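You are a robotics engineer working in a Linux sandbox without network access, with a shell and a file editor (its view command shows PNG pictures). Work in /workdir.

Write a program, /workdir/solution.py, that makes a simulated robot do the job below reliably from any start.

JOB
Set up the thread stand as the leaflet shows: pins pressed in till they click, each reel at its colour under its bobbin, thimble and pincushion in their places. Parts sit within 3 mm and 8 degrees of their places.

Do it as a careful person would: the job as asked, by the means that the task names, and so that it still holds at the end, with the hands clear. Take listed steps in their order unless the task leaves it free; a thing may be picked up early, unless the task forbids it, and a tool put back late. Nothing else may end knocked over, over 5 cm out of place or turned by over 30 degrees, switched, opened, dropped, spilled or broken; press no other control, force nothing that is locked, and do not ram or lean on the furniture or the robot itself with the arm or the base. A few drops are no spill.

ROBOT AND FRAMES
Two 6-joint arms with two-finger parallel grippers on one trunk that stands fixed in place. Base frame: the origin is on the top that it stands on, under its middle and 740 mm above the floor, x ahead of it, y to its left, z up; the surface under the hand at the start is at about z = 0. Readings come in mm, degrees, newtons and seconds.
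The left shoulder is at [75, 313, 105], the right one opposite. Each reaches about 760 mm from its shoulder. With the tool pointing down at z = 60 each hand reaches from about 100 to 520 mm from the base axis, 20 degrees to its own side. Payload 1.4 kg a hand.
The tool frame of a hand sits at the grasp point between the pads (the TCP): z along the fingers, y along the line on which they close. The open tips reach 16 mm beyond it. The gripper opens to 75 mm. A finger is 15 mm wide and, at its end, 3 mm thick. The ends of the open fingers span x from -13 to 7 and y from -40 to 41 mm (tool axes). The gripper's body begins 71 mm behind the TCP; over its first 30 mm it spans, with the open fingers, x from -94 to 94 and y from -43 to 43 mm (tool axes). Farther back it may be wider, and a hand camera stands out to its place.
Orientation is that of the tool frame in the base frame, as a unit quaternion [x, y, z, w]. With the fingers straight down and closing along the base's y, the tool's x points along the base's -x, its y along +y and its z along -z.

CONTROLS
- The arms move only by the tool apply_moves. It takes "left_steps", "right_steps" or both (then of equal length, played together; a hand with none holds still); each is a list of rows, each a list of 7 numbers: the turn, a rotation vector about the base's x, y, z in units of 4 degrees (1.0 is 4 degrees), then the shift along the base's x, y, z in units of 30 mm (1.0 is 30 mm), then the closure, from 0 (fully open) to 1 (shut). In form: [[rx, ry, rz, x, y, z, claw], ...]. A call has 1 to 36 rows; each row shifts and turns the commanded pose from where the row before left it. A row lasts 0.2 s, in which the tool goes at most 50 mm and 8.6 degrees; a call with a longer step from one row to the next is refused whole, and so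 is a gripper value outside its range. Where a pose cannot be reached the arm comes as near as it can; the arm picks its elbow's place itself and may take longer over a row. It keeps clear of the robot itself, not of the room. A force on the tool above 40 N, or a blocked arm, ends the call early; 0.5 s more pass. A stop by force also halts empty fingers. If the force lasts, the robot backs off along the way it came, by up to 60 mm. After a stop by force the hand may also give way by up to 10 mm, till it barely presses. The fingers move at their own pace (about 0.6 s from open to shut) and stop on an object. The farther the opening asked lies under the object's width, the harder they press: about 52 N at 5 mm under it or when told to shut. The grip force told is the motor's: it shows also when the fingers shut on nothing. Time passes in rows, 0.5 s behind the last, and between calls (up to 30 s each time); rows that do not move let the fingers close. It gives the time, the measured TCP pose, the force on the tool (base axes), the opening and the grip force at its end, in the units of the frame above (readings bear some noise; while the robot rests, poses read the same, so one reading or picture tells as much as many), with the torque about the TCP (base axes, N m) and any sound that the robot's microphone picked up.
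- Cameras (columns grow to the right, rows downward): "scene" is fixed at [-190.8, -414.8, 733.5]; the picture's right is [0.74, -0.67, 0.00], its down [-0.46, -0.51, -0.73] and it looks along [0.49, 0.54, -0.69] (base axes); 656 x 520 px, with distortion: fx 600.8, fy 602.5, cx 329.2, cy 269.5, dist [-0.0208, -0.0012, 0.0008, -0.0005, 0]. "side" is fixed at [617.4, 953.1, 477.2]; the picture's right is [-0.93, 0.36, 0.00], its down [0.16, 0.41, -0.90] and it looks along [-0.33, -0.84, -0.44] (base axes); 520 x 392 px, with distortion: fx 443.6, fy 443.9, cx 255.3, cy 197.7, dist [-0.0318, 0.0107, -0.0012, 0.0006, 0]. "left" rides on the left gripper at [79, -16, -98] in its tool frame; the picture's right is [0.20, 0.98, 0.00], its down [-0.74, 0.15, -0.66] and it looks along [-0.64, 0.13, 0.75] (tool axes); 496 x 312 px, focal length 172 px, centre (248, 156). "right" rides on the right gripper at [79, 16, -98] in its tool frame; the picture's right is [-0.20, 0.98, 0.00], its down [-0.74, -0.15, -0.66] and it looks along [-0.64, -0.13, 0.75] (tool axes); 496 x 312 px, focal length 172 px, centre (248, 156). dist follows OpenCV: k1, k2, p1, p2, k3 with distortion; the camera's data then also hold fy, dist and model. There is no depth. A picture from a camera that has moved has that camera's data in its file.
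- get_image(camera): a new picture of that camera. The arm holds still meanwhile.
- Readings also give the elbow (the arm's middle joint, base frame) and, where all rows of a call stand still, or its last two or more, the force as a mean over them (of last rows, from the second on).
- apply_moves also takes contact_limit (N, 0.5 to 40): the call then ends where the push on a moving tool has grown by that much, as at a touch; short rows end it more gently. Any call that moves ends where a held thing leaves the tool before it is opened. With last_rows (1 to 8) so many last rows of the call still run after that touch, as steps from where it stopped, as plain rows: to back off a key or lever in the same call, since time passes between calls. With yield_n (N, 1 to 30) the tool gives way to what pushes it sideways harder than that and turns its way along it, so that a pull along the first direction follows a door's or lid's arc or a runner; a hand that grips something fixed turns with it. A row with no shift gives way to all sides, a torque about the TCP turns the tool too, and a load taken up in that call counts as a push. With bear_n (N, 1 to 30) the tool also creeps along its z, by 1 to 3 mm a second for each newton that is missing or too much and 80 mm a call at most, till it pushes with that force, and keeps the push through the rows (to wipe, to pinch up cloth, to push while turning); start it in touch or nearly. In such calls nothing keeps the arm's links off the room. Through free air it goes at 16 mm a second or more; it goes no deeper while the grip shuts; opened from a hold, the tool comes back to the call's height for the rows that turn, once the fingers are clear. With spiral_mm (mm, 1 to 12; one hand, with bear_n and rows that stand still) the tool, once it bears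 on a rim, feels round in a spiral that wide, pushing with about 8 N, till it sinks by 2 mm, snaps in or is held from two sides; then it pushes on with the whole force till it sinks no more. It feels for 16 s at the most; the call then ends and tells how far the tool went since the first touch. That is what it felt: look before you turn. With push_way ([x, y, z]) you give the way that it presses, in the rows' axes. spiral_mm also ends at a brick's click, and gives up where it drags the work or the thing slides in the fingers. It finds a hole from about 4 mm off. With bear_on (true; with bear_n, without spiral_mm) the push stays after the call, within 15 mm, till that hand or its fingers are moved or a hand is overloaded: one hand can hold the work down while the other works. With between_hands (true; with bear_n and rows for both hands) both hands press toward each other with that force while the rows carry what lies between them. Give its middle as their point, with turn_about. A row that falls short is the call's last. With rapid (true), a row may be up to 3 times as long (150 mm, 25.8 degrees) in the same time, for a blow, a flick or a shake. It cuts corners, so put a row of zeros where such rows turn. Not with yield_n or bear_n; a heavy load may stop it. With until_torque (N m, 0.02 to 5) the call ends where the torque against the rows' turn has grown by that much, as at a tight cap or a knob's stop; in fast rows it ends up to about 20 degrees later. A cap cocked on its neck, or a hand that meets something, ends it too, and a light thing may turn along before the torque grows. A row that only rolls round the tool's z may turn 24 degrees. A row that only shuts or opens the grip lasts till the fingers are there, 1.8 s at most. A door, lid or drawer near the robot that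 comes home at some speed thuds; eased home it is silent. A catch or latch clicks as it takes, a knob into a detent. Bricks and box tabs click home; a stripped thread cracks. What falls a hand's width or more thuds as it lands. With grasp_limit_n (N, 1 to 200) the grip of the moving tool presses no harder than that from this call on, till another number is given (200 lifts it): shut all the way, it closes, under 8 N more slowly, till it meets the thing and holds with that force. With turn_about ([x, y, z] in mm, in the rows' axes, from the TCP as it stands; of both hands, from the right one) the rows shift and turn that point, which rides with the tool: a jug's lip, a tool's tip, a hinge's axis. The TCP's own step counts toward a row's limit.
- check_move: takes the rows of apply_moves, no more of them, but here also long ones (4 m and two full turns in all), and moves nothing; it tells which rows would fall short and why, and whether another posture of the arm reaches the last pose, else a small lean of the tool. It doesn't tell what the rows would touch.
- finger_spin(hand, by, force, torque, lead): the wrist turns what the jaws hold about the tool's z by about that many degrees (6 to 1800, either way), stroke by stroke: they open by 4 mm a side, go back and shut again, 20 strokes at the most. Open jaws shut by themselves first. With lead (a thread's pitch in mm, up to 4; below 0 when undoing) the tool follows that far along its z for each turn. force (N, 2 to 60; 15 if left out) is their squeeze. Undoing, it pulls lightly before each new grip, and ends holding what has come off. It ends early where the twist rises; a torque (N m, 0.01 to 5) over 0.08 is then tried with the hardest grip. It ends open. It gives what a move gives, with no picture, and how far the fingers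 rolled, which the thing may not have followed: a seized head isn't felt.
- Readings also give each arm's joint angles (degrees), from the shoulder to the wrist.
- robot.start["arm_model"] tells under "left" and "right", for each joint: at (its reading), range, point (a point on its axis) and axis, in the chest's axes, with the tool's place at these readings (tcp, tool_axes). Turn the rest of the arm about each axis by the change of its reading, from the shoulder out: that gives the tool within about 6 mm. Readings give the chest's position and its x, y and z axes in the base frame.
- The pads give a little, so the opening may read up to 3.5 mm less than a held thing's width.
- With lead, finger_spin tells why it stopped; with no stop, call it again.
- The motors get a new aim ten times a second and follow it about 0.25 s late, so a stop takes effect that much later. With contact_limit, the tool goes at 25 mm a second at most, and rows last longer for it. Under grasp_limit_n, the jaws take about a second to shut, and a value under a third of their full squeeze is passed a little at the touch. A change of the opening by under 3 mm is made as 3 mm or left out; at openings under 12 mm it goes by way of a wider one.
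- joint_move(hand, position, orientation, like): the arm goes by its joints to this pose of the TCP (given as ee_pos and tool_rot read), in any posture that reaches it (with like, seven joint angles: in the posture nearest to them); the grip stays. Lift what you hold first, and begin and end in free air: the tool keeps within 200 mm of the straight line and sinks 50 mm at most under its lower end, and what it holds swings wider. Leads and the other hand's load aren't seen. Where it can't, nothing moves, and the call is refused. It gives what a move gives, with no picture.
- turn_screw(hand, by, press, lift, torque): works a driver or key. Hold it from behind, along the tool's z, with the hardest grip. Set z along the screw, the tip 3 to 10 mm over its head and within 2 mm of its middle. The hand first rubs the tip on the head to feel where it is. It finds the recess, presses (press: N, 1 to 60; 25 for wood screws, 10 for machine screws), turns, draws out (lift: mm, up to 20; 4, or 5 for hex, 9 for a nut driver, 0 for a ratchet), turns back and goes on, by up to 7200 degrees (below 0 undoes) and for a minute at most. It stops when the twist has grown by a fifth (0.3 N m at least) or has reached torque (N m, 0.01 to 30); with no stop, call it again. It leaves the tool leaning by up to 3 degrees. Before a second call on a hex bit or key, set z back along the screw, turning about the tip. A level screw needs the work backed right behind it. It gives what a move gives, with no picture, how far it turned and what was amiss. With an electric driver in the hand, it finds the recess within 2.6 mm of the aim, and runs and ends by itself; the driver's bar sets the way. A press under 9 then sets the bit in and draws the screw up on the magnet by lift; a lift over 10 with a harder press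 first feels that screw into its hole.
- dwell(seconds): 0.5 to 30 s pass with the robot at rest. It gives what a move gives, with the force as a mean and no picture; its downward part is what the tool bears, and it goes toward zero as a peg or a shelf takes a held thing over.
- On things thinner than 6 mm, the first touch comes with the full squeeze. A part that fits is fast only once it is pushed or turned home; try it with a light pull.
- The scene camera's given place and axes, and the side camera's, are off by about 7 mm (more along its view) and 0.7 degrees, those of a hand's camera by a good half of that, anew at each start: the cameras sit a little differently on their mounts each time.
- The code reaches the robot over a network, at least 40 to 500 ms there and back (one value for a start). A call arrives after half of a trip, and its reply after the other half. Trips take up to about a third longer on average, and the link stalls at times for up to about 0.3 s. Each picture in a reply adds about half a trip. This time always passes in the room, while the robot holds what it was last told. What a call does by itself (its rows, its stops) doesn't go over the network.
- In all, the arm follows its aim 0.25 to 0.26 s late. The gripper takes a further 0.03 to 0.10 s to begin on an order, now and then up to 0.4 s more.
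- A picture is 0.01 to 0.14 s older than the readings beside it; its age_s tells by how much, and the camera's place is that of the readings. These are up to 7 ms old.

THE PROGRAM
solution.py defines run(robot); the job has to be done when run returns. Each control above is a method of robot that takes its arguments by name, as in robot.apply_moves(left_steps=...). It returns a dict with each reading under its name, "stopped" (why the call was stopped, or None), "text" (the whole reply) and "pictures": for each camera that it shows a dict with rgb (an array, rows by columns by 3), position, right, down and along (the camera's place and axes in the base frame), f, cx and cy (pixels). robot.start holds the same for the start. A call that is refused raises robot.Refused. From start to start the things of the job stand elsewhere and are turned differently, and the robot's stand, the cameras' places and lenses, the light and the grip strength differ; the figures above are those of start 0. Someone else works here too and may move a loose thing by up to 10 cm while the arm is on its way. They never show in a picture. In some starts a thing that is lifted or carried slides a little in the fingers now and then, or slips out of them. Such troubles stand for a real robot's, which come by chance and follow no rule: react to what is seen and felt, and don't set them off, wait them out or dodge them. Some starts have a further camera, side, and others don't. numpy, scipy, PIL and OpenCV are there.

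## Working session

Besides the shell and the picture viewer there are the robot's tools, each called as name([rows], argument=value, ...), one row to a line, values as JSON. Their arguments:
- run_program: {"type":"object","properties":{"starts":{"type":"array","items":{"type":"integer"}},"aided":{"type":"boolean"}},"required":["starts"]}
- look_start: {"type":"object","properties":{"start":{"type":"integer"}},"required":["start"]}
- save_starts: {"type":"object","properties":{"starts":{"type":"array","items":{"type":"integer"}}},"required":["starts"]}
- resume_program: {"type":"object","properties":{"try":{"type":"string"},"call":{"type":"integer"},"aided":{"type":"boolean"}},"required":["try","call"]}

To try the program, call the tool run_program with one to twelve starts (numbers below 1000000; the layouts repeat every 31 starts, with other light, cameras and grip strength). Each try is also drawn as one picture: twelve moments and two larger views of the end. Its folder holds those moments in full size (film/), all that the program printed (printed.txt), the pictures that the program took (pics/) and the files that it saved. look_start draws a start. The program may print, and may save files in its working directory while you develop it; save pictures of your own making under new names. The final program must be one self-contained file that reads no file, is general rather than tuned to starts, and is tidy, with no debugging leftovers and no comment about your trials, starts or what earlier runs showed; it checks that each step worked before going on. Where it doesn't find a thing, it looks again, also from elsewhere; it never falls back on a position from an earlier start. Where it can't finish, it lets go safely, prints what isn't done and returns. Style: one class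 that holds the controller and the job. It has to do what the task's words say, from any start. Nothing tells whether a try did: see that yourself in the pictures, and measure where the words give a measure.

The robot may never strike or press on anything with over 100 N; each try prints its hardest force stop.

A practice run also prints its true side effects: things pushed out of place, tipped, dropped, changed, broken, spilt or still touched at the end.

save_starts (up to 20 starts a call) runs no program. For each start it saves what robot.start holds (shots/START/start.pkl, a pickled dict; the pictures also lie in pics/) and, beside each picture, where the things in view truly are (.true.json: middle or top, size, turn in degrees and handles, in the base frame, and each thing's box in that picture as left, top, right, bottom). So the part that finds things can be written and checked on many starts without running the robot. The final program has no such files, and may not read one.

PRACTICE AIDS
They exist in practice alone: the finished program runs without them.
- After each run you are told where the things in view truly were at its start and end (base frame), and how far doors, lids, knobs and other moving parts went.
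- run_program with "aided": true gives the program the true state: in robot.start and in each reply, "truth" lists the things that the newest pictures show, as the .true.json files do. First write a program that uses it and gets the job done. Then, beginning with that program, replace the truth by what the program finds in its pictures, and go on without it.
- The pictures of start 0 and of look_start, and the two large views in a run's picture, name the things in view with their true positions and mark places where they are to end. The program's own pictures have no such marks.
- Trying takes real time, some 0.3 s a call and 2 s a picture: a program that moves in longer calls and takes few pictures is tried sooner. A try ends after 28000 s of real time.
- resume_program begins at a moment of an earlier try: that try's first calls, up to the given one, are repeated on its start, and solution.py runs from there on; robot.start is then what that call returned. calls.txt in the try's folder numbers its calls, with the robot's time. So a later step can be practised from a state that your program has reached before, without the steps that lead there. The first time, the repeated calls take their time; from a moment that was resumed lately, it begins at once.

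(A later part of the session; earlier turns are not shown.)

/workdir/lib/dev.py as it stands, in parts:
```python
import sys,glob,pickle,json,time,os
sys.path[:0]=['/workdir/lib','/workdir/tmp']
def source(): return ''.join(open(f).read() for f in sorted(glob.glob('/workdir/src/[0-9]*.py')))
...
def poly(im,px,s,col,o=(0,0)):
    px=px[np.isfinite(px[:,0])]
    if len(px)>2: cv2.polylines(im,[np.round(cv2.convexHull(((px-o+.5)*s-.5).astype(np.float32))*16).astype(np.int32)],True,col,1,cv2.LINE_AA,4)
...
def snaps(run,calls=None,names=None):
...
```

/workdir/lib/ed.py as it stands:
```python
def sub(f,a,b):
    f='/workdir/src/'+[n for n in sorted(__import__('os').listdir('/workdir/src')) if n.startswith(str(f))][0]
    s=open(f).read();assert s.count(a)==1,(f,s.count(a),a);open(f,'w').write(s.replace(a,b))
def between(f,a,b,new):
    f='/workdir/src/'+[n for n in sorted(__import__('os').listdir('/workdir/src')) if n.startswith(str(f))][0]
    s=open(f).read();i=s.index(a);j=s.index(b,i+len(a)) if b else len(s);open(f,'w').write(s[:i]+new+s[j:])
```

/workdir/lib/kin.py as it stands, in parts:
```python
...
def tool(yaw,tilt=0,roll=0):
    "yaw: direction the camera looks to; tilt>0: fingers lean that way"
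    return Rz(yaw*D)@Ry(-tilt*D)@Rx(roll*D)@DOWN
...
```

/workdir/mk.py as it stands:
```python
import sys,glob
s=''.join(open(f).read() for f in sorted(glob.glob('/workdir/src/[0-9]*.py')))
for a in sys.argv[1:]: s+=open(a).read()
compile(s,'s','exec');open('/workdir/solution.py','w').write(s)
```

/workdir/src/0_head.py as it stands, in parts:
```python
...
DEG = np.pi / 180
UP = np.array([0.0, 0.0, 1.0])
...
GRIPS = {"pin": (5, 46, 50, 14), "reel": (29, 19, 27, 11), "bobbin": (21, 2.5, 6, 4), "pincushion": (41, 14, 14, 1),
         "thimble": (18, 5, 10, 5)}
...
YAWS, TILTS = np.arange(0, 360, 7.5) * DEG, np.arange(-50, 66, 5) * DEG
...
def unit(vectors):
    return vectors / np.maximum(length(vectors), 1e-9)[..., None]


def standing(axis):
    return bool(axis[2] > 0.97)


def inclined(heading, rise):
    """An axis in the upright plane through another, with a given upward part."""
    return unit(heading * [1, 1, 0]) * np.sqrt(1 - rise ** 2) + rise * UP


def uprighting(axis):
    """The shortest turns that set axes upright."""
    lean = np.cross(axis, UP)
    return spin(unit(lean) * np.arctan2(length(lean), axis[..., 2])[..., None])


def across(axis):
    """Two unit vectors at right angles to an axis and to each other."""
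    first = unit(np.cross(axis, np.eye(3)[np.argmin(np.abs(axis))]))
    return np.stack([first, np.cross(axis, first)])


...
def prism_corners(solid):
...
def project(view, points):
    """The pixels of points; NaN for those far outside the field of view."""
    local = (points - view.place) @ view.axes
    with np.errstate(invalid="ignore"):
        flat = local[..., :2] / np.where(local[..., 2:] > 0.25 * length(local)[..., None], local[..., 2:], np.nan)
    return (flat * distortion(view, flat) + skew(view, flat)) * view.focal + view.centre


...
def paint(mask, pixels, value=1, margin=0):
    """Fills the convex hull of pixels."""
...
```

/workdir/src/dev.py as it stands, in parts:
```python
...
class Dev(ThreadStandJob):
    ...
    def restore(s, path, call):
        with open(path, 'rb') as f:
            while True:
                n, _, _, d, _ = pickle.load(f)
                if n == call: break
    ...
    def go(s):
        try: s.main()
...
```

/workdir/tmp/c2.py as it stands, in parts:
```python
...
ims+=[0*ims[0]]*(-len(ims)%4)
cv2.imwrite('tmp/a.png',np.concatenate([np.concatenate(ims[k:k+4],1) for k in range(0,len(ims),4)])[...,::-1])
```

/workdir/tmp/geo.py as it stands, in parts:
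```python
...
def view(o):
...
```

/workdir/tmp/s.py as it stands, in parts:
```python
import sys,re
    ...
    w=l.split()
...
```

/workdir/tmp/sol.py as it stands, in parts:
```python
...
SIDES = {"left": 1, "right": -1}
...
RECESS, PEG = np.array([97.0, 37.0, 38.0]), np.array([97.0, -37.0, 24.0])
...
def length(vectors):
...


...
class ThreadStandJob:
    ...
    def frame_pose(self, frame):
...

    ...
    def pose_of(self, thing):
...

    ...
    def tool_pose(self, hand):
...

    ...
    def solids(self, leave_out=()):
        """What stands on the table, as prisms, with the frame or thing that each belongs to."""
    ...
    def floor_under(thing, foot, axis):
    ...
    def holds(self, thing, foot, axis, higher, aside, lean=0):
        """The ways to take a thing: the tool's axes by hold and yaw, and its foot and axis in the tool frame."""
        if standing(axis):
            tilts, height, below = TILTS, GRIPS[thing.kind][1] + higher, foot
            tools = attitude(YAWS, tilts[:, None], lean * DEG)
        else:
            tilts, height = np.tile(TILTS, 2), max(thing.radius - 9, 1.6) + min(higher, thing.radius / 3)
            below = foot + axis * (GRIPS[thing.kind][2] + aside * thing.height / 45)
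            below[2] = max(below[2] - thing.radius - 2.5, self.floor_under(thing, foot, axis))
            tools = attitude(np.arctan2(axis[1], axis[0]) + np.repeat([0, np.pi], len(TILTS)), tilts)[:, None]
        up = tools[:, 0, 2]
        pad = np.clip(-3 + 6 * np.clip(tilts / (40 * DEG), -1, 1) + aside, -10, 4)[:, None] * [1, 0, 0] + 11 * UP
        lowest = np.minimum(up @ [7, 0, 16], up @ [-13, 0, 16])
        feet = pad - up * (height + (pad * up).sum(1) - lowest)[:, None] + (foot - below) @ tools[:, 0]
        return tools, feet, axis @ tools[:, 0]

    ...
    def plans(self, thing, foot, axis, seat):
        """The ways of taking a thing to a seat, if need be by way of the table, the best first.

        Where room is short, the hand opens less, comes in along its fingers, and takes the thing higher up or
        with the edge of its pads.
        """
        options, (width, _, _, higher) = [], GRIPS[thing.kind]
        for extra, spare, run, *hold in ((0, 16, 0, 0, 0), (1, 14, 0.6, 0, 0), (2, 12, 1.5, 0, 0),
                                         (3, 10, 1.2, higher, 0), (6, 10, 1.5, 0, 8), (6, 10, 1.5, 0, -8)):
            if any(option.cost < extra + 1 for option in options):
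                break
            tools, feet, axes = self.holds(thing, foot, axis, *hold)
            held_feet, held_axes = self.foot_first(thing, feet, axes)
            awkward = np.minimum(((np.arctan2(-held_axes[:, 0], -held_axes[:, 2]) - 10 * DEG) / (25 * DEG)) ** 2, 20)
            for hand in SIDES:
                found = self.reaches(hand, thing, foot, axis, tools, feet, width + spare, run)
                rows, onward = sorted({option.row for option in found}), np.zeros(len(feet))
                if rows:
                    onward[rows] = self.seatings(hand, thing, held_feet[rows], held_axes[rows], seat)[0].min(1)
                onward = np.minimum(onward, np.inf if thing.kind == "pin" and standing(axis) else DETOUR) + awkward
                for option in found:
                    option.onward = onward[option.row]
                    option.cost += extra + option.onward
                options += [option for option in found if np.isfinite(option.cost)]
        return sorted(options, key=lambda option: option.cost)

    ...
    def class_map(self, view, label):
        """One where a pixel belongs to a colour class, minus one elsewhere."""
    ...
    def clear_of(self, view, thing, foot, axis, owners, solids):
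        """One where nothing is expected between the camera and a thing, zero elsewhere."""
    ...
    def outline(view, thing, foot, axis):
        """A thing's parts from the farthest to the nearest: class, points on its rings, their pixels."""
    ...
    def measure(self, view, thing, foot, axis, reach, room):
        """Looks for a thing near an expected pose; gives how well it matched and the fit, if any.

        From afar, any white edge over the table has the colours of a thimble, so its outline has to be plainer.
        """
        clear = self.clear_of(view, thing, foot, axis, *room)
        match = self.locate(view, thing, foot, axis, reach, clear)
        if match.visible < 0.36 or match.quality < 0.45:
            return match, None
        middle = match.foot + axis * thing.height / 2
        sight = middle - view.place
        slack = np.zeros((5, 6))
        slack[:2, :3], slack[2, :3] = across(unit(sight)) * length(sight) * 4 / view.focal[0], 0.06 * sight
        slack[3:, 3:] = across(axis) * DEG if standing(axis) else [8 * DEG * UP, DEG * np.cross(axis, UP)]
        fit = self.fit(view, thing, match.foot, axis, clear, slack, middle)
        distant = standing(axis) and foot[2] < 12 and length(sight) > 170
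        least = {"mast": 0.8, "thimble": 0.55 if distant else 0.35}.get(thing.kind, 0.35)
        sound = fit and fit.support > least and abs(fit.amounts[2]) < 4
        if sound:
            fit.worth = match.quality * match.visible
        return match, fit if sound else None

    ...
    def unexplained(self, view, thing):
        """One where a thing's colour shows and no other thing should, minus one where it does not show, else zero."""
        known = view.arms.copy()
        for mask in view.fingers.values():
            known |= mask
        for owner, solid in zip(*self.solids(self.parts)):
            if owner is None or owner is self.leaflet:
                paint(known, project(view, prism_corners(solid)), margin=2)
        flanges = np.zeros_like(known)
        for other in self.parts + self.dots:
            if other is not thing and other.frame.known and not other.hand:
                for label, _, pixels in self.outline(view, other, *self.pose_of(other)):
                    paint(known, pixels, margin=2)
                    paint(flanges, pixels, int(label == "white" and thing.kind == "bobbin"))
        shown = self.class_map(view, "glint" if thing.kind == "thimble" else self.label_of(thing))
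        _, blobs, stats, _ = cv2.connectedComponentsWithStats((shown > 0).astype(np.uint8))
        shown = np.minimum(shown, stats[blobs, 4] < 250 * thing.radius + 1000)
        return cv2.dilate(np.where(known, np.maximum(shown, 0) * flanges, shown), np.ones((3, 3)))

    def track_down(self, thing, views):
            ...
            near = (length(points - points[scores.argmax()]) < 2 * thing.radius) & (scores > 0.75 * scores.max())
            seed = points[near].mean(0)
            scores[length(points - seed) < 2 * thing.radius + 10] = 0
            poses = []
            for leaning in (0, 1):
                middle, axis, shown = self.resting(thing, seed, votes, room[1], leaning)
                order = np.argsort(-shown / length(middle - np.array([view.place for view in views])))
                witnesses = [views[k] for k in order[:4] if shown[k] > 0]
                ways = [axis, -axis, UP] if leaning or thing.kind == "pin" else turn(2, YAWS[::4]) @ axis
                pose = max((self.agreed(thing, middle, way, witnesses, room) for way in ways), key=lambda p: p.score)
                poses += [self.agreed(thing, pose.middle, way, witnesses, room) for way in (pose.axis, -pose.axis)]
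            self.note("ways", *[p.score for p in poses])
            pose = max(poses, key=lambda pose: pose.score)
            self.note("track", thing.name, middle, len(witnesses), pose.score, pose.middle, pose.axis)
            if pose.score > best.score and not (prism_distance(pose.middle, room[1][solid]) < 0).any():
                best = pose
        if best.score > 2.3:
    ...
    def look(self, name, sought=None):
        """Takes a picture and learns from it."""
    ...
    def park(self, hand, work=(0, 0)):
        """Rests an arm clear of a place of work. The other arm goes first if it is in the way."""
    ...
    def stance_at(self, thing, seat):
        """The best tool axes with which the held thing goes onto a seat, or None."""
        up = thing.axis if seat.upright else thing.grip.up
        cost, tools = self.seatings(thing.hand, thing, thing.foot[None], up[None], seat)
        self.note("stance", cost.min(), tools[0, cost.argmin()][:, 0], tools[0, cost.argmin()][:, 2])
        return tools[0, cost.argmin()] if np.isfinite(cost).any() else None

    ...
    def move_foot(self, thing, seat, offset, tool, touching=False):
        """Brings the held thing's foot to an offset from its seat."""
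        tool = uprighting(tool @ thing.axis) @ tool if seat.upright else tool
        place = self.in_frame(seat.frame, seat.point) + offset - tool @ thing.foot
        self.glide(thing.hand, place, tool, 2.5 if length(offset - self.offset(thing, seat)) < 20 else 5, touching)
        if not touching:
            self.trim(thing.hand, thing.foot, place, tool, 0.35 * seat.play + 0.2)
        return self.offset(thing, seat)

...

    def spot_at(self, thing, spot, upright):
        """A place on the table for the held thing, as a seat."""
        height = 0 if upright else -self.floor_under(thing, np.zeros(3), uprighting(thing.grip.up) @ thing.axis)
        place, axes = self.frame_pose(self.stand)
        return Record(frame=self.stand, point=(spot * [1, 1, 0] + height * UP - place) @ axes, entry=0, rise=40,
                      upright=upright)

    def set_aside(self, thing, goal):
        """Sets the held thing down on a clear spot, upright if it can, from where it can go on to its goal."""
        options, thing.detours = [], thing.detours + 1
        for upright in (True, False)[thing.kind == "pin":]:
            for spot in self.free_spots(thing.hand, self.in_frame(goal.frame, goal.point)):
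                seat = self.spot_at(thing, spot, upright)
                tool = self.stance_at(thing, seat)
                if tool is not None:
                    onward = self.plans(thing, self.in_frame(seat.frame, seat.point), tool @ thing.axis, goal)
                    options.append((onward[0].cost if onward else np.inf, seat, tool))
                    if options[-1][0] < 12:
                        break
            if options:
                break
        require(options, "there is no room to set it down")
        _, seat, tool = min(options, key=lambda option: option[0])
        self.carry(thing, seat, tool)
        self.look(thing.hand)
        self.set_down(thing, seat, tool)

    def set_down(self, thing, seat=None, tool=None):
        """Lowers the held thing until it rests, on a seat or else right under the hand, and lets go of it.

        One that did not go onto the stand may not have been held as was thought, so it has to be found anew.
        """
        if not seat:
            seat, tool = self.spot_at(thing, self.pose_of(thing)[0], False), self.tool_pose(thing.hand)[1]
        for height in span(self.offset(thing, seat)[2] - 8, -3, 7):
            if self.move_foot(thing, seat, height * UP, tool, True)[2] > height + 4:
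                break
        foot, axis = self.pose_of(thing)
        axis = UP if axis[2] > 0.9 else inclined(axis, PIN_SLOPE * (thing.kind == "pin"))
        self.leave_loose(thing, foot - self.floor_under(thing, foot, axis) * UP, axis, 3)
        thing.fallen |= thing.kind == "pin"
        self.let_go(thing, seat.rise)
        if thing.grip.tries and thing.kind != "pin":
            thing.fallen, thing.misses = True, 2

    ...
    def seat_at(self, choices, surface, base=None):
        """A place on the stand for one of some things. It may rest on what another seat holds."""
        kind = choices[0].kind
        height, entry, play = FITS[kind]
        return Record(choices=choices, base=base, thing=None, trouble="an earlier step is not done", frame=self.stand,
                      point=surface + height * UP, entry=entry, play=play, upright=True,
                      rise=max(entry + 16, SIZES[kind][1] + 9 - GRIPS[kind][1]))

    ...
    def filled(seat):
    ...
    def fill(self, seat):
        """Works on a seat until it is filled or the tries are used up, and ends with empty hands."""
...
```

```bash
cd /workdir && sed -n 1,196p src/3_vision.py; cat tmp/x_drop2.py; cat tmp/d1.py
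```

```text
    # ---------------------------------------------------------------- pictures

    def view_of(self, name, picture):
        """A picture with its camera's data, white-balanced on the table."""
        view = Record(name=name, focal=np.array([picture["f"], picture.get("fy", picture["f"])]),
                      centre=np.array([picture["cx"], picture["cy"]]) - 0.5,
                      lens=np.array(picture.get("dist", np.zeros(5))), maps={},
                      told=(picture["position"], np.stack([picture[k] for k in ("right", "down", "along")], 1)),
                      joints=self.arms[name].joints if name in SIDES else None)
        self.aim(view)
        image = picture["rgb"].astype(np.float32)
        tables = self.gains.setdefault(name, [])
        if len(tables) < 7:
            colours = sample(image, project(view, grid(span(40, 460, 12), span(-600, 600, 12), [0]))[None])[0]
            colours = colours[(colours.max(1) > 90) & (colours.min(1) > 0.6 * colours.max(1))]
            tables.append(np.median(colours, 0) if len(colours) > 30 else TABLE_COLOUR)
        view.image = image * (TABLE_COLOUR / np.median(tables, 0)).astype(np.float32)
        view.size = np.array(image.shape[1::-1])
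        self.mask_arms(view)
        return view

    def mask_arms(self, view):
        """Marks the pixels that the arms cover. The camera's own fingers are kept apart."""
        view.arms, view.fingers = np.zeros(view.image.shape[:2], np.uint8), {}
        corners = unit(grid([-1, 0, 1], [-1, 0, 1], [-1, 0, 1]))
        for hand, arm in self.arms.items():
            place, tool = self.tool_pose(hand)
            parts = [project(view, place + part[::3] @ tool.T) for part in self.hand_parts(hand, arm.gap)]
            balls = self.arm_balls(self.true_joints(hand), self.base(hand))[:-1]
            if hand == view.name:
                for side in (1, -1):
                    edge = project(view, place + finger(arm.gap, side) @ tool.T)
                    view.fingers[side] = paint(np.zeros_like(view.arms), edge, margin=1)
                parts, balls = parts[2:3], balls[:5]
            for pixels in parts:
                paint(view.arms, pixels, margin=0 if hand == view.name else 5)
            for ball in balls:
                paint(view.arms, project(view, ball[:3] + corners * ball[3]), margin=3)

    def class_map(self, view, label):
        """One where a pixel belongs to a colour class, minus one elsewhere."""
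        if not view.maps:
            view.maps["hsv"] = cv2.split(cv2.cvtColor(view.image / 255, cv2.COLOR_RGB2HSV))
        if label not in view.maps:
            hue, saturation, value = view.maps["hsv"]
            blueness = (view.image[..., 2] - view.image[..., 0]) / (255 * value + 5)
            if label in HUES:
                low, high, least = HUES[label]
                inside = ((hue - low) % 360 < high - low) & (saturation > least) & (value > 0.12)
            elif label == "brass":
                yellow = cv2.GaussianBlur(view.image @ [-0.55, 1, -0.45] / (view.image.sum(-1) + 100), (0, 0), 0.6)
                around = cv2.medianBlur(np.clip(1000 * yellow + 50, 0, 255).astype(np.uint8), 25)
                inside = (1000 * yellow + 50 > around + 11.0) & (np.abs(hue - 47) < 15)
            elif label in ("white", "steel"):
                inside = (blueness > -0.105) & (saturation < 0.3) & (value > (0.5 if label == "white" else 0.2))
            elif label == "table":
                inside = (blueness < -0.09) & (saturation < 0.36) & (value > 0.3)
            elif label in ("dull", "odd"):
                plain = np.maximum(self.class_map(view, "table"), self.class_map(view, "wood")) > 0
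                inside = plain if label == "dull" else ~plain
            elif label == "glint":
                spots = cv2.morphologyEx(self.class_map(view, "odd"), cv2.MORPH_OPEN, np.ones((2, 2)))
                inside = cv2.dilate(spots, np.ones((5, 5))) > 0
            elif label == "dark":
                inside = (value < 0.42) & (blueness > -0.3)
            else:
                inside = value < 0.68 * cv2.blur(value, (15, 15))
            view.maps[label] = np.where(inside, 1, -1).astype(np.float32)
        return view.maps[label]

    def clear_of(self, view, thing, foot, axis, owners, solids):
        """One where nothing is expected between the camera and a thing, zero elsewhere."""
        hidden, middle = view.arms.copy(), foot + axis * thing.height / 2
        if view.fingers:
            place, tool = view.tool
            gap, local, eye = self.arms[view.name].gap, (middle - place) @ tool, (view.place - place) @ tool
            for side, mask in view.fingers.items():
                if max(side * local[1], side * eye[1]) > gap / 2 - 1:
                    hidden |= mask
            load = self.arms[view.name].load
            if load and load is not thing:
                for _, _, pixels in self.outline(view, load, *self.pose_of(load)):
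                    paint(hidden, pixels, margin=3)
        steps = span(0.02, 1.4, 0.02)
        line = view.place + steps[:, None] * (middle - view.place)
        apart = prism_distance(line[:, None], solids, flat=True)
        near = prism_distance(line[:, None], solids).min(0) < thing.height / 2 + thing.radius + 12
        inside = apart[np.searchsorted(steps, 0.995)] < 0
        ahead = (steps[apart.argmin(0)] < 0.99) & (solids[:, 7] > min(foot[2], middle[2]) + 2)
        for k in np.flatnonzero(near & np.where(inside, solids[:, 6] > middle[2], ahead)):
            if owners[k] is not thing:
                paint(hidden, project(view, prism_corners(solids[k])), margin=1)
        return (1 - hidden).astype(np.float32)

    @staticmethod
    def outline(view, thing, foot, axis):
        """A thing's parts from the farthest to the nearest: class, points on its rings, their pixels."""
        angles = np.arange(32) * np.pi / 16
        circle = 1.003 * np.c_[np.cos(angles), np.sin(angles)] @ across(axis)
        bare = bool(thing.hand) or thing.frame is thing.own if thing.kind == "pin" else axis[2] < 0.7
        labels, parts = {"own": thing.colour, **(TOPPLED if axis[2] < 0.7 else {})}, []
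        for label, rings in (BARE.get(thing.kind, []) if bare else []) + SHAPES[thing.kind]:
            points = np.concatenate([foot + axis * z + circle * radius for radius, z in rings])
            parts.append((labels.get(label, label), points, project(view, points)))
        return parts[::1 if axis @ (view.place - foot) > thing.height / 2 else -1]

    def locate(self, view, thing, foot, axis, reach, clear):
        """Slides a thing's colour template over the picture, by up to reach pixels."""
        parts = self.outline(view, thing, foot, axis)
        pixels = np.concatenate([p for _, _, p in parts])
        if not np.isfinite(pixels).all() or np.ptp(pixels, axis=0).max() > 250:
            return Record(foot=foot, quality=0.0, visible=0.0, expected=0.0)
        corner = np.floor(pixels.min(0)) - 4
        size = (np.ceil(pixels.max(0)) + 5 - corner).astype(int)
        canvas = np.zeros(size[::-1] * 3, np.uint8)
        for k, (_, _, outline) in enumerate(parts):
            paint(canvas, (outline - corner) * 3 + 1, k + 1)
        body = (canvas > 0).astype(np.uint8)
        ring = cv2.dilate(body, np.ones((21, 21), np.uint8)) - cv2.dilate(body, np.ones((7, 7), np.uint8))
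        labels = list(dict.fromkeys(label for label, _, _ in parts if label))
        regions = [(label, 0.7 / len(labels), np.isin(canvas, [k + 1 for k, p in enumerate(parts) if p[0] == label]))
                   for label in labels]
        regions.append(({"pincushion": "red", "thimble": "odd"}.get(thing.kind, labels[0]), -0.3, ring))
        reach = int(np.ceil(reach))
        shift = np.c_[np.eye(2), reach - corner]

        def crop(image):
            return cv2.warpAffine(image, shift, tuple(map(int, size + 2 * reach)), flags=cv2.INTER_NEAREST)

        glare = thing.kind == "bobbin" and foot[2] < 55 and not thing.hand and axis @ unit(view.place - foot) > 0.95
        clear, score, visible = crop(clear), 0, 0
        for label, weight, region in regions:
            template = cv2.resize(region.astype(np.float32), tuple(map(int, size)), interpolation=cv2.INTER_AREA)
            template /= max(template.sum(), 1e-3)
            votes = np.maximum(*(crop(self.class_map(view, name)) for name in (label, "white" if glare else label)))
            score = score + weight * cv2.matchTemplate(votes * clear, template, cv2.TM_CCORR)
            visible = visible + abs(weight) * cv2.matchTemplate(clear, template, cv2.TM_CCORR)
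        offsets = grid(*[np.arange(-reach, reach + 1)] * 2)[:, ::-1]
        quality = ((score + 0.03) / (visible + 0.06)).ravel()
        best = np.argmax((1.2 * score / (visible + 0.2)).ravel() - 0.05 * (length(offsets) / reach) ** 2)
        middle = foot + axis * thing.height / 2
        depth = (middle - view.place) @ view.axes[:, 2]
        moved = view.place + ray(view, project(view, middle) + offsets[best]) * depth - middle
        return Record(foot=foot + moved, quality=quality[best], visible=min(visible.ravel()[best], 1.0),
                      expected=visible[reach, reach])

    def contour(self, view, thing, foot, axis, clear):
        """Points on a thing's visible edges, with the edges' normals in the picture."""
        points, normals, covers = [], [], []
        for _, rings, pixels in self.outline(view, thing, foot, axis)[::-1]:
            if not np.isfinite(pixels).all():
                continue
            hull = cv2.convexHull(pixels.astype(np.float32), returnPoints=False)[:, 0]
            loop = np.r_[hull, hull[0]]
            sides = np.diff(pixels[loop], axis=0)
            arc = np.r_[0, np.cumsum(length(sides))]
            at = np.linspace(0, arc[-1], int(np.clip(arc[-1] / 2.5, 12, 48)), endpoint=False)
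            side = np.clip(np.searchsorted(arc, at, "right") - 1, 0, len(sides) - 1)
            share = (at - arc[side]) / np.maximum(length(sides[side]), 1e-6)
            edge = rings[loop[side]] + share[:, None] * (rings[loop[side + 1]] - rings[loop[side]])
            outward, where = unit(sides[:, ::-1] * [1, -1]), project(view, edge)
            keep = np.ones(len(at), bool)
            for normal, level in covers:
                keep &= (where @ normal.T - level).max(1) > 1.0
            probes = where[:, None] + outward[side][:, None] * np.array([-1.0, 0, 1.5])[:, None]
            keep &= sample(clear, probes).min(1) > 0.5
            points.append(edge[keep])
            normals.append(outward[side][keep])
            covers.append((outward, (outward * pixels[hull]).sum(1)))
        return (np.concatenate(points), np.concatenate(normals)) if points else (np.zeros((0, 3)), np.zeros((0, 2)))

    @staticmethod
    def trace(view, pixels, normals, reach):
        """The strongest change of colour near each pixel, along its normal: its offset and its strength."""
        steps = np.arange(-reach - 1, reach + 1.01, 0.5)
        profile = sample(view.image, pixels[:, None] + normals[:, None] * steps[:, None])
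        change = length(profile[:, 2:] - profile[:, :-2])
        peaks = (change[:, 1:-1] >= change[:, :-2]) & (change[:, 1:-1] >= change[:, 2:])
        best = np.argmax(peaks * np.sqrt(change[:, 1:-1]) * np.exp(-0.5 * (steps[2:-2] / reach) ** 2), 1)
        rows = np.arange(len(pixels))
        before, peak, after = (change[rows, best + k] for k in range(3))
        offset = steps[2 + best] + np.clip(0.25 * (after - before) / np.maximum(2 * peak - before - after, 1e-3),
                                           -0.25, 0.25)
        return offset, np.clip((peak - 4) / 14, 0, 1) * peaks[rows, best]

    def fit(self, view, thing, foot, axis, clear, slack, pivot):
        """Fits a thing's edges. Each row of slack is a likely shift and turn about the pivot."""
        def posed(amounts):
            twist = amounts @ slack
            return pivot + twist[:3] + spin(twist[3:]) @ (foot - pivot), spin(twist[3:]) @ axis

        amounts = np.zeros(len(slack))
        for reach in (2.5, 1.5, 1.5):
            points, normals = self.contour(view, thing, *posed(amounts), clear)
            if len(points) < 7:
                return None

class Drop(Dev):
    """Test harness: lets go of things soon after they are lifted, once each."""
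    dropped=()
    def drive(s, hand, path, touching=False, push=0.0):
        arm=s.arms[hand];t=arm.load
        if t and getattr(s,'carrying',0) and t.name not in s.dropped and len(path)>3 and s.rng.random()<RATE[t.kind]*s.carrying:
            s.dropped+=(t.name,);k=int(min(len(path)*s.rng.uniform(.6,1.1),s.rng.uniform(6,18)) if s.carrying<1 else s.rng.uniform(2,min(len(path),17)))
            super().drive(hand,path[:max(k,2)])
            s.note('DROP',t.name,*s.pose_of(t))
            s.set_gap(hand,arm.gap+2.5);s.set_gap(hand,0)
            require(False,'dropped')
        super().drive(hand,path,touching,push)
    def carry(s,thing,seat,tool):
        s.carrying=1 if seat.entry else 0
        try: super().carry(thing,seat,tool)
        finally: s.carrying=0
    def take(s,plan):
        s.carrying=.35
        try: super().take(plan)
        finally: s.carrying=0
    def main(s):
        s.rng=np.random.default_rng(int(abs(s.robot.start['left_ee_pos'][0])*10));s.work()
RATE=dict(pin=.25,reel=.17,bobbin=.17,thimble=.5,pincushion=.3)
def run(robot): Drop(robot).go()
import sys,glob,re
for f in sorted(glob.glob('/workdir/runs/%s*/notes.txt'%sys.argv[1])):
    print('==',f.split('/')[-2]);cur='';tr=None
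    short={'it is not where it was seen':'NW','the fingers missed it':'MISS','no hand can take it':'NOHAND','it is not to be seen':'UNSEEN','it has been moved':'MOVED','there is no room to set it down':'NOROOM','it does not go in':'NOGO','dropped':''}
    for l in open(f):
        w=l.split()
        if len(w)<2: continue
        if w[1]=='DROP':
            if cur: print(cur[:int(sys.argv[2]) if len(sys.argv)>2 else 230])
            cur=f'{w[0]} {w[2]} {w[3]}:';name=w[2]+' '+w[3];done=False
        if not cur or done: continue
        if w[1]=='plan' and name==w[2]+' '+w[3]:
            a=[float(x) for x in re.findall(r'\[(.*?)\]',l)[-1].split()];p=[float(x) for x in re.findall(r'\[(.*?)\]',l)[-2].split()]
            cur+=f' {w[0]}P(z{p[2]:.0f},{a[2]:.1f})'
        if w[1]=='TROUBLE':
            t=l.split('TROUBLE ')[1].replace("RuntimeError('",'');cur+=' '+next((v for k,v in short.items() if t.startswith(k)),t[:32].replace(' ','_'))
        if w[1]=='placed' and name==w[2]+' '+w[3]: cur+=' '+('SEAT' if last=='seated' else 'down');done=last=='seated'
        if w[1] in('seated','shut','TROUBLE'): last=w[1]
    print(cur[:230])
```

```bash
cd /workdir && PYTHONPATH=lib python - <<'E'
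from ed import *
sub('0_head','''def inclined(heading, rise):''','''def plumb(axis):
    return standing(axis) or standing(-axis)


def sideways(axes):
    """The direction in the tool frame that points up when a thing that is held with such an axis lies on its side."""
    ups = unit(np.cross(axes, [0, 1, 0]))
    return np.where(ups[..., 2:] > 0, -ups, ups)


def inclined(heading, rise):''')
sub('2_room','''        if standing(axis):
            tilts, height, below = TILTS, GRIPS[thing.kind][1] + higher, foot
''','''        if plumb(axis):
            tilts, height, below = TILTS, GRIPS[thing.kind][1] + higher, foot + axis * thing.height * (axis[2] < 0)
''')
sub('2_room','''        with the edge of its pads.
''','''        with the edge of its pads. A thing that is upside down is taken so that it can be laid on its side.
''')
sub('2_room','''            awkward = np.minimum(((np.arctan2(-held_axes[:, 0], -held_axes[:, 2]) - 10 * DEG) / (25 * DEG)) ** 2, 20)
''','''            ups = sideways(held_axes) if axis[2] < -0.4 and thing in (self.cushion, self.thimble) else held_axes
            awkward = np.minimum(((np.arctan2(-ups[:, 0], -ups[:, 2]) - 10 * DEG) / (25 * DEG)) ** 2, 20)
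''')
sub('3_vision','''        known = view.arms.copy()
        for mask in view.fingers.values():
            known |= mask
        for owner, solid in zip(*self.solids(self.parts)):
            if owner is None or owner is self.leaflet:
                paint(known, project(view, prism_corners(solid)), margin=2)
        flanges = np.zeros_like(known)
''','''        known, flanges, wooden = view.arms.copy(), np.zeros_like(view.arms), np.zeros_like(view.arms)
        for mask in view.fingers.values():
            known |= mask
        for owner, solid in zip(*self.solids(self.parts)):
            if owner is not self.holder:
                paint(wooden if owner is self.stand else known, project(view, prism_corners(solid)), margin=2)
''')
sub('3_vision','''        _, blobs, stats, _ = cv2.connectedComponentsWithStats((shown > 0).astype(np.uint8))
        shown = np.minimum''','''        if thing is self.cushion:
            shown = np.maximum(shown, np.minimum(self.class_map(view, "wood"), 1 - wooden))
        _, blobs, stats, _ = cv2.connectedComponentsWithStats((shown > 0).astype(np.uint8))
        shown = np.minimum''')
sub('3_vision','[axis, -axis, UP] if leaning','[axis, -axis, UP, -UP] if leaning')
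sub('3_vision','''        if standing(axis):
            axis = UP
''','''        if plumb(axis):
            axis = UP * np.sign(axis[2])
''')
sub('3_vision','across(axis) * DEG if standing(axis) else','across(axis) * DEG if plumb(axis) else')
sub('5_job','''        up = thing.axis if seat.upright else thing.grip.up
''','''        up = thing.axis if seat.up is None else seat.up
''')
sub('5_job','''@ tool if seat.upright else tool''','''@ tool if seat.up is None else tool''')
sub('5_job','''    def spot_at(self, thing, spot, upright):
        """A place on the table for the held thing, as a seat."""
        height = 0 if upright else -self.floor_under(thing, np.zeros(3), uprighting(thing.grip.up) @ thing.axis)
        place, axes = self.frame_pose(self.stand)
        return Record(frame=self.stand, point=(spot * [1, 1, 0] + height * UP - place) @ axes, entry=0, rise=40,
                      upright=upright)
''','''    def spot_at(self, thing, spot, up):
        """A seat on the table for the held thing, upright or else with a given direction of the tool upward."""
        height = 0 if up is None else -self.floor_under(thing, np.zeros(3), uprighting(up) @ thing.axis)
        place, axes = self.frame_pose(self.stand)
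        return Record(frame=self.stand, point=(spot * [1, 1, 0] + height * UP - place) @ axes, entry=0, rise=40, up=up)
''')
sub('5_job','''        """Sets the held thing down on a clear spot, upright if it can, from where it can go on to its goal."""
''','''        """Sets the held thing on a clear spot from where it can go on: upright, on its side, or as it was taken."""
''')
sub('5_job','''        for upright in (True, False)[thing.kind == "pin":]:''','''        for up in [None, sideways(thing.axis)] * (thing.kind != "pin") + [thing.grip.up]:''')
sub('5_job','self.spot_at(thing, spot, upright)','self.spot_at(thing, spot, up)')
sub('5_job','''            seat, tool = self.spot_at(thing, self.pose_of(thing)[0], False), self.tool_pose(thing.hand)[1]
''','''            tool = self.tool_pose(thing.hand)[1]
            seat = self.spot_at(thing, self.pose_of(thing)[0], tool[2])
''')
sub('5_job','''axis = UP if axis[2] > 0.9 else inclined''','''axis = UP * np.sign(axis[2]) if abs(axis[2]) > 0.9 else inclined''')
sub('6_work','upright=True,','up=None,')
E
grep -n "upright\b" src/*.py | grep -v '"""' ; grep -n "def uprighting" -A8 src/0_head.py; cat tmp/x_drag.py; ls tmp/*.py | tr '\n' ' '
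```

```text
152:def uprighting(axis):
153-    """The shortest turns that set axes upright."""
154-    lean = np.cross(axis, UP)
155-    return spin(unit(lean) * np.arctan2(length(lean), axis[..., 2])[..., None])
156-
157-
158-def across(axis):
159-    """Two unit vectors at right angles to an axis and to each other."""
160-    first = unit(np.cross(axis, np.eye(3)[np.argmin(np.abs(axis))]))

class Miss(Dev):
    def main(s):
        s.restore('/workdir/runs/045_start296/snaps.pkl',584);s.look('right')
        for k in range(24):
            t=s.bobbins[3+k%3];t.tried=[];s.first,s.push=[(0,0),(3,0),(3,2),(3,4)][k%4]
            def step():
                plans=[p for p in s.extractions(t,0) if p.hand=='right' and -.94<p.tool[2,2]<-.89]
                plan=s.first_allowed(plans);f=s.pose_of(t)[0]
                if plan and s.descend(plan):
                    s.drag(plan);d=s.pose_of(t)[0]-f;print(k,s.first,s.push,'moved %.0f'%length(d),'along %.1f'%(unit(d)@unit(plan.tool[:,0]*[1,1,0])),t.misses)
            e=s.attempt(step)
            if e: print(k,e)
def run(robot): Miss(robot).go()
tmp/b1.py tmp/b10.py tmp/b2.py tmp/b3.py tmp/b4.py tmp/b5.py tmp/b6.py tmp/b7.py tmp/b8.py tmp/b9.py tmp/ba1.py tmp/ba2.py tmp/ba3.py tmp/ba4.py tmp/base.py tmp/boot.py tmp/c.py tmp/c1.py tmp/c2.py tmp/c3.py tmp/col.py tmp/d1.py tmp/d2.py tmp/e1.py tmp/e2.py tmp/e3.py tmp/e4.py tmp/e5.py tmp/e6.py tmp/e7.py tmp/e8.py tmp/ed1.py tmp/ed2.py tmp/ed3.py tmp/ed4.py tmp/ed5.py tmp/ed6.py tmp/final.py tmp/ft.py tmp/fz.py tmp/g1.py tmp/g10.py tmp/g11.py tmp/g12.py tmp/g13.py tmp/g14.py tmp/g15.py tmp/g16.py tmp/g17.py tmp/g2.py tmp/g3.py tmp/g4.py tmp/g5.py tmp/g6.py tmp/g7.py tmp/g8.py tmp/g9.py tmp/gauge.py tmp/gauge2.py tmp/gauge3.py tmp/geo.py tmp/h1.py tmp/h2.py tmp/h3.py tmp/h4.py tmp/h5.py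 tmp/h6.py tmp/h7.py tmp/held.py tmp/k.py tmp/kin0.py tmp/leaf.py tmp/m1.py tmp/m2.py tmp/m3.py tmp/map.py tmp/mem.py tmp/mont.py tmp/n.py tmp/obs.py tmp/p1.py tmp/p2.py tmp/p3.py tmp/p4.py tmp/p9.py tmp/q1.py tmp/q2.py tmp/q3.py tmp/s.py tmp/sc.py tmp/sc2.py tmp/shape.py tmp/sl.py tmp/sl2.py tmp/sol.py tmp/solution_044.py tmp/st.py tmp/sv.py tmp/t1.py tmp/t2.py tmp/t3.py tmp/t4.py tmp/t5.py tmp/t6.py tmp/t7.py tmp/t8.py tmp/th.py tmp/th1.py tmp/tidy.py tmp/tr.py tmp/v.py tmp/v1.py tmp/w.py tmp/wall.py tmp/x1.py tmp/x2.py tmp/x3.py tmp/x4.py tmp/x_drag.py tmp/x_drop.py tmp/x_drop0.py tmp/x_drop2.py tmp/x_guard.py tmp/x_guard2.py tmp/x_guard3.py tmp/x_l25.py tmp/x_probe.py tmp/x_tight.py 
```

```bash
cd /workdir && cat > tmp/x_inv.py <<'E'

class Inv(Dev):
    def main(s):
        s.restore('/workdir/runs/049_start312/snaps.pkl',696);s.look('left')
        seat=s.seat_at([s.cushion],RECESS)
        for _ in range(2): s.fill(seat)
        print(s.filled(seat),seat.trouble)
        for hand in SIDES: s.park(hand)
def run(robot): Inv(robot).go()
E
python mk.py src/dev.py tmp/x_inv.py; sed -n 695,698p runs/049_start312/calls.txt | cut -c1-100
```

```text
695 1202.5 s apply_moves
696 1202.6 s get_image
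697 1203.1 s check_move
698 1208.0 s apply_moves
```

resume_program(try="049_start312", call=696)

```text
start 312: the program ran to its end; ended at 1579 s after 160 calls; force stops 0; side effects: none; picture: runs/050_start312/film.png
truly, at the start (base frame, mm): thread stand middle [233.0, 72.0, 24.0], turned -4.0 degrees; red cotton reel middle [395.0, 405.0, 21.0], turned -63.0 degrees; red wound bobbin middle [158.0, -199.0, 6.0], turned 46.0 degrees; yellow cotton reel middle [233.0, 310.0, 21.0], turned -105.0 degrees; yellow wound bobbin middle [347.0, -164.0, 6.0], turned -158.0 degrees; green cotton reel middle [486.0, 486.0, 21.0], turned 14.0 degrees; green wound bobbin middle [140.0, -122.0, 6.0], turned 175.0 degrees; blue cotton reel middle [287.0, 215.0, 21.0], turned 88.0 degrees; blue wound bobbin middle [180.0, -47.0, 6.0], turned -103.0 degrees; purple cotton reel middle [393.0, 209.0, 21.0], turned 19.0 degrees; purple wound bobbin middle [96.0, -74.0, 6.0], turned -128.0 degrees; pink cotton reel middle [382.0, 323.0, 21.0], turned -177.0 degrees; pink wound bobbin middle [317.0, -108.0, 6.0], turned -166.0 degrees; steel thimble middle [181.0, 310.0, 11.0], turned -159.0 degrees; red pincushion middle [230.0, 431.0, 19.0], turned -101.0 degrees; brass reel pin middle [416.0, -103.0, 48.0], turned -98.0 degrees
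truly, at the end (base frame, mm): thread stand middle [233.0, 72.0, 24.0], turned -4.0 degrees; red cotton reel middle [126.0, 47.0, 47.0], turned -152.0 degrees; red wound bobbin middle [125.0, 48.0, 74.0], turned 33.0 degrees; yellow cotton reel middle [192.0, 42.0, 47.0], turned 172.0 degrees; yellow wound bobbin middle [191.0, 43.0, 74.0], turned -99.0 degrees; green cotton reel middle [255.0, 37.0, 47.0], turned -59.0 degrees; green wound bobbin middle [255.0, 36.0, 74.0], turned -172.0 degrees; blue cotton reel middle [132.0, 120.0, 71.0], turned 41.0 degrees; blue wound bobbin middle [132.0, 120.0, 98.0], turned -88.0 degrees; purple cotton reel middle [197.0, 116.0, 71.0], turned -19.0 degrees; purple wound bobbin middle [196.0, 116.0, 98.0], turned -94.0 degrees; pink cotton reel middle [261.0, 111.0, 71.0], turned 131.0 degrees; pink wound bobbin middle [261.0, 111.0, 98.0], turned -151.0 degrees; steel thimble middle [327.0, 26.0, 35.0], turned 167.0 degrees; red pincushion middle [333.0, 102.0, 57.0], turned 162.0 degrees; brass reel pin middle [126.0, 47.0, 50.0], turned -60.0 degrees
True it did not get to its seat
```

```bash
cd /workdir && python tmp/s.py 050_312 0 2000 | cut -c1-200
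```

```text
#708 ways 0 0 1.9 0 
#708 track the pincushion [277 175 27.1] 4 1.9 [271 168 21.5] [.00 -.01 -1.0] 
#708 ways 0 0 0 0 
#708 track the pincushion [377 -167 14.8] 0 0 [385 -152 39] [.37 -.93 .00] 
#708 ways 0 0 0 0 
#708 track the pincushion [377 -94 32] 1 0 [377 -122 38] [.97 .26 .00] 
#708 ways 0 0 0 0 
#708 track the pincushion [509 -104 15.4] 1 0 [504 -126 18.6] [.19 .98 .00] 
#708 ways 0 0 0 0 
#708 track the pincushion [484 -46 23.5] 1 0 [489 -47 22.1] [-.99 .12 .00] 
#708 ways 0 0 0 0 
#708 track the pincushion [651 734 23.2] 2 0 [647 748 18.6] [-.97 -.26 -.00] 
#708 ways 0 0 0 0 
#708 track the pincushion [462 -217 39] 0 0 [460 -219 39] [.84 .54 .00] 
#708 ways 1.4 0 0 0 
#708 track the pincushion [273 169 29.0] 4 1.4 [269 167 13.8] [-.67 -.74 -.05] 
#764 ways 0 0 0 0 
#764 track the pincushion [393 -199 17.1] 2 0 [377 -179 35] [-.78 -.63 -.00] 
#764 ways 1.5 0 3.0 0 
#764 track the pincushion [275 172 22.6] 4 3.0 [275 171 16.5] [-.00 .00 -1.0] 
#764 ways 0 0 0 0 
#764 track the pincushion [253 753 20.3] 3 0 [282 759 18.2] [.65 .76 .00] 
#764 ways 0 0 0 0 
#764 track the pincushion [377 -124 34] 1 0 [378 -135 38] [-.69 .72 -.00] 
#764 ways 0 0 0 0 
#764 track the pincushion [490 754 19.6] 1 0 [499 754 20.5] [1.0 -.03 -.00] 
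#764 ways 0 0 0 0 
#764 track the pincushion [416 -75 15.1] 1 0 [376 -86 18.3] [.30 .95 .00] 
#764 ways 0 0 0 0 
#764 track the pincushion [406 751 21.2] 0 0 [409 750 21.2] [-.96 .27 .00] 
#764 ways 1.1 0 3.0 0 
#764 track the pincushion [273 171 23.3] 4 3.0 [275 171 16.5] [-.00 .00 -1.0] 
#775 ways 1.2 0 1.7 0 
#775 track the pincushion [275 172 21.6] 4 1.7 [275 170 16.8] [-.00 -.00 -1.0] 
#775 ways 0 0 0 0 
#775 track the pincushion [387 -190 16.8] 0 0 [376 -215 41] [-.57 .82 -.00] 
#775 ways 0 0 0 0 
#775 track the pincushion [382 -128 40] 0 0 [378 -132 40] [.61 .79 .00] 
#775 ways 0 0 1.9 0 
#775 track the pincushion [273 168 33] 4 1.9 [273 169 20.3] [.00 -.00 -1.0] 
#775 ways 0 0 0 0 
#775 track the pincushion [398 -227 14.3] 0 0 [413 -252 24.5] [.96 -.27 -.00] 
#775 ways 0 0 0 0 
#775 track the pincushion [373 -76 18.6] 0 0 [425 -65 37] [.85 -.53 -.00] 
#775 ways 0 0 0 0 
#775 track the pincushion [377 -114 47] 0 0 [371 -113 43] [-.81 -.58 -.00] 
#775 ways 0 0 0 0 
#775 track the pincushion [253 148 73] 3 0 [253 152 67] [.77 .63 .00] 
#779 plan the pincushion 28.8 left [-.08 -.64 -.77] [.00 .00 1.0] 57 [275 171 37] [.00 .00 -1.0] 
#782 take 39 0 [.43 -.04 -.01] 
#784 take 0 0 [-.00 -.46 .19] 
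#785 shut 41 
#789 TROUBLE RuntimeError('it left the fingers') stopped in row 25 (left hand): the held thing left the tool; the commanded pose is now the measured o
#803 ways 7.0 0 6.9 0 
#803 track the pincushion [355 169 19.7] 4 7.0 [353 170 20.1] [-.67 .74 -.06] 
#807 plan the pincushion 40 left [.52 -.57 -.64] [-1.0 1.1 1.0] 51 [365 157 21.0] [-.67 .74 .00] 
#810 take 39 0 [-.58 -.47 1.2] 
#815 take 0 0 [-.94 -.21 -.74] 
#816 shut 40 
#831 placed the pincushion 0 
#835 plan the pincushion 6.0 left [.17 -.04 -.98] [.00 .00 1.0] 57 [354 222 .00] [.00 .00 1.0] 
#838 take 29.0 0 [.18 .18 .31] 
#840 take 0 0 [-.38 -.06 -1.5] 
#841 shut 40 
#849 dab [-.39 1.5 3.6] [-.20, .00, .90] 
#850 down [.33 1.5 .32] [1.5, -1.7, 1.4] 
#850 seated [.33 1.5 .32] [-.70 .69 -.16] 355 
#853 placed the pincushion 0 
#853 confirm the pincushion [.38 .88 .00] 1.2 
#856 real 221 cpu 63 MB 363 
```

View /workdir/runs/050_start312/film.png

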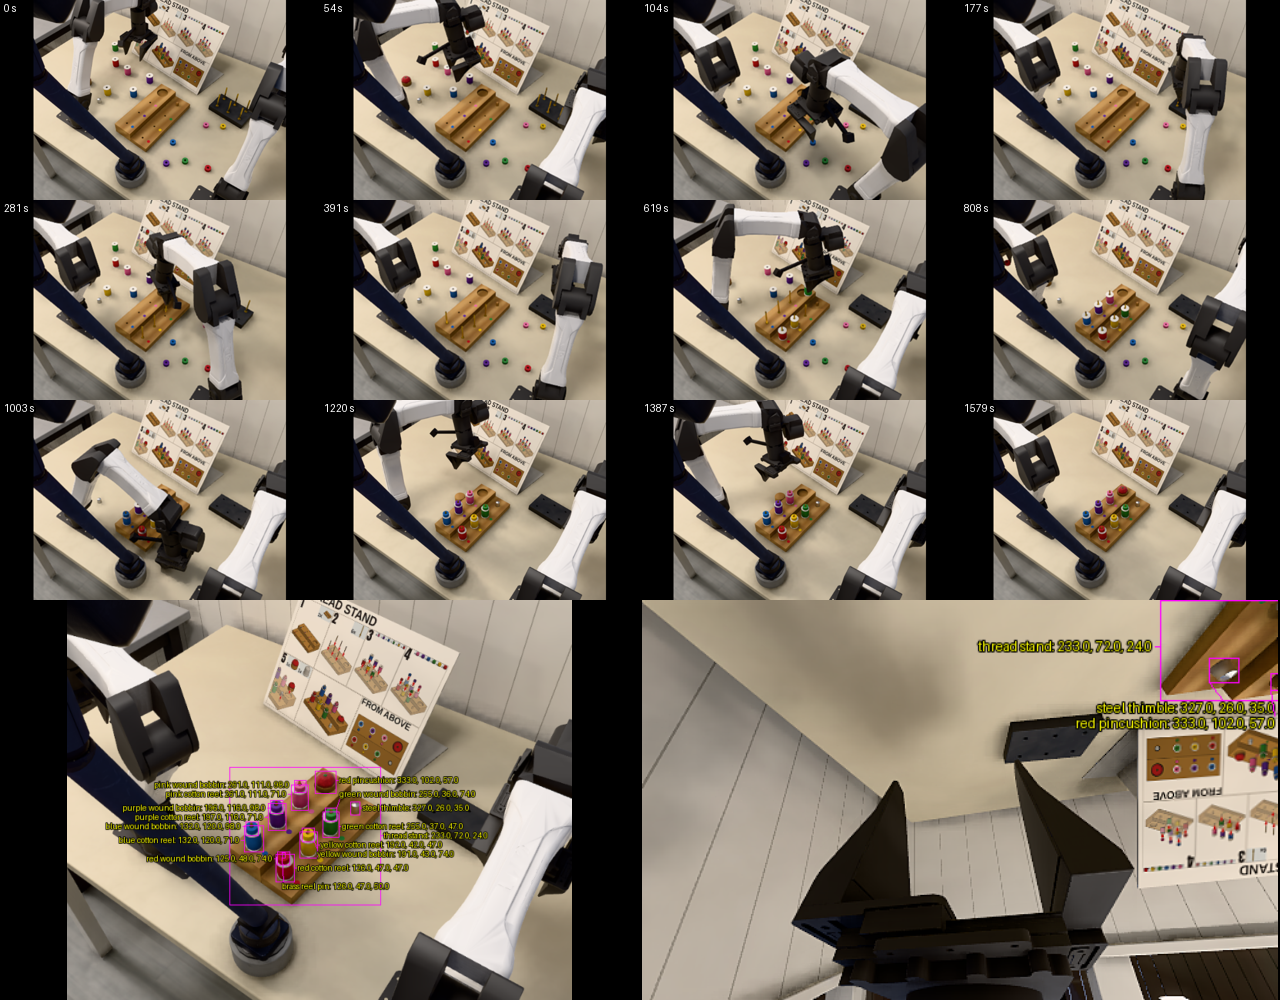

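```bash
cd /workdir && cat > tmp/i1.py <<'E'
import sys;sys.path[:0]=['/workdir/lib']
from dev import *
ims=[]
for J,name,pic in snaps('049_312',range(696,800)):
    v=J.look(name);t=J.cushion;foot=np.array([275,171,37.6]);ax=-UP
    px=project(v,foot-[0,0,18])
    if not (np.abs(px-v.size/2)<v.size/2).all(): continue
    m,f=J.measure(v,t,foot,ax,7*v.focal[0]/length(foot-v.place),J.solids([t]))
    if m.expected<.2: continue
    print(J.n,name,'q %.2f vis %.2f exp %.2f'%(m.quality,m.visible,m.expected),f and ('%.2f'%f.support,f.foot))
    o=(px-40).astype(int);cr=lambda im:cv2.resize(cv2.warpAffine(im,np.c_[np.eye(2),-o],(80,80)),None,fx=2.5,fy=2.5,interpolation=cv2.INTER_NEAREST)
    a=cr(np.clip(v.image,0,255).astype(np.uint8))
    for _,_,p in J.outline(v,t,m.foot,ax): poly(a,p,2.5,(0,255,0),o)
    cv2.putText(a,str(J.n),(5,18),0,.6,(0,0,255),2)
    b=cr((np.stack([J.class_map(v,'red'),J.class_map(v,'wood'),J.clear_of(v,t,foot,ax,*J.solids([t]))*-2+1],-1)*127+127).astype(np.uint8))
    ims.append(np.r_[a,b])
n=9;ims+=[0*ims[0]]*(-len(ims)%n)
cv2.imwrite('tmp/a.png',np.concatenate([np.concatenate(ims[k:k+n],1) for k in range(0,len(ims),n)])[...,::-1])
E
python tmp/i1.py
```

```text
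699 left q 0.83 vis 0.38 exp 0.43 ('0.93', array([274.15, 171.23,  34.61]))
702 left q 0.32 vis 1.00 exp 1.00 None
703 scene q 0.90 vis 0.38 exp 0.40 ('1.00', array([267.64, 164.54,  44.86]))
704 side q 0.78 vis 1.00 exp 1.00 ('0.95', array([273.63, 177.66,  38.75]))
711 left q 0.55 vis 0.98 exp 0.98 ('0.94', array([274.38, 170.24,  35.59]))
717 left q 0.31 vis 1.00 exp 1.00 None
729 left q 0.58 vis 0.87 exp 0.87 ('0.97', array([274.88, 170.38,  34.65]))
759 scene q 0.90 vis 0.38 exp 0.40 ('1.00', array([271.03, 167.48,  40.74]))
760 side q 0.77 vis 1.00 exp 1.00 ('0.95', array([274.26, 175.25,  37.73]))
767 left q 0.90 vis 0.43 exp 0.48 ('1.00', array([274.14, 169.92,  36.49]))
784 right q 0.20 vis 0.14 exp 0.21 None
794 left q 0.92 vis 0.42 exp 0.46 ('1.00', array([274.55, 168.96,  36.59]))
799 scene q 0.91 vis 0.38 exp 0.40 ('1.00', array([267.61, 164.61,  45.13]))
```

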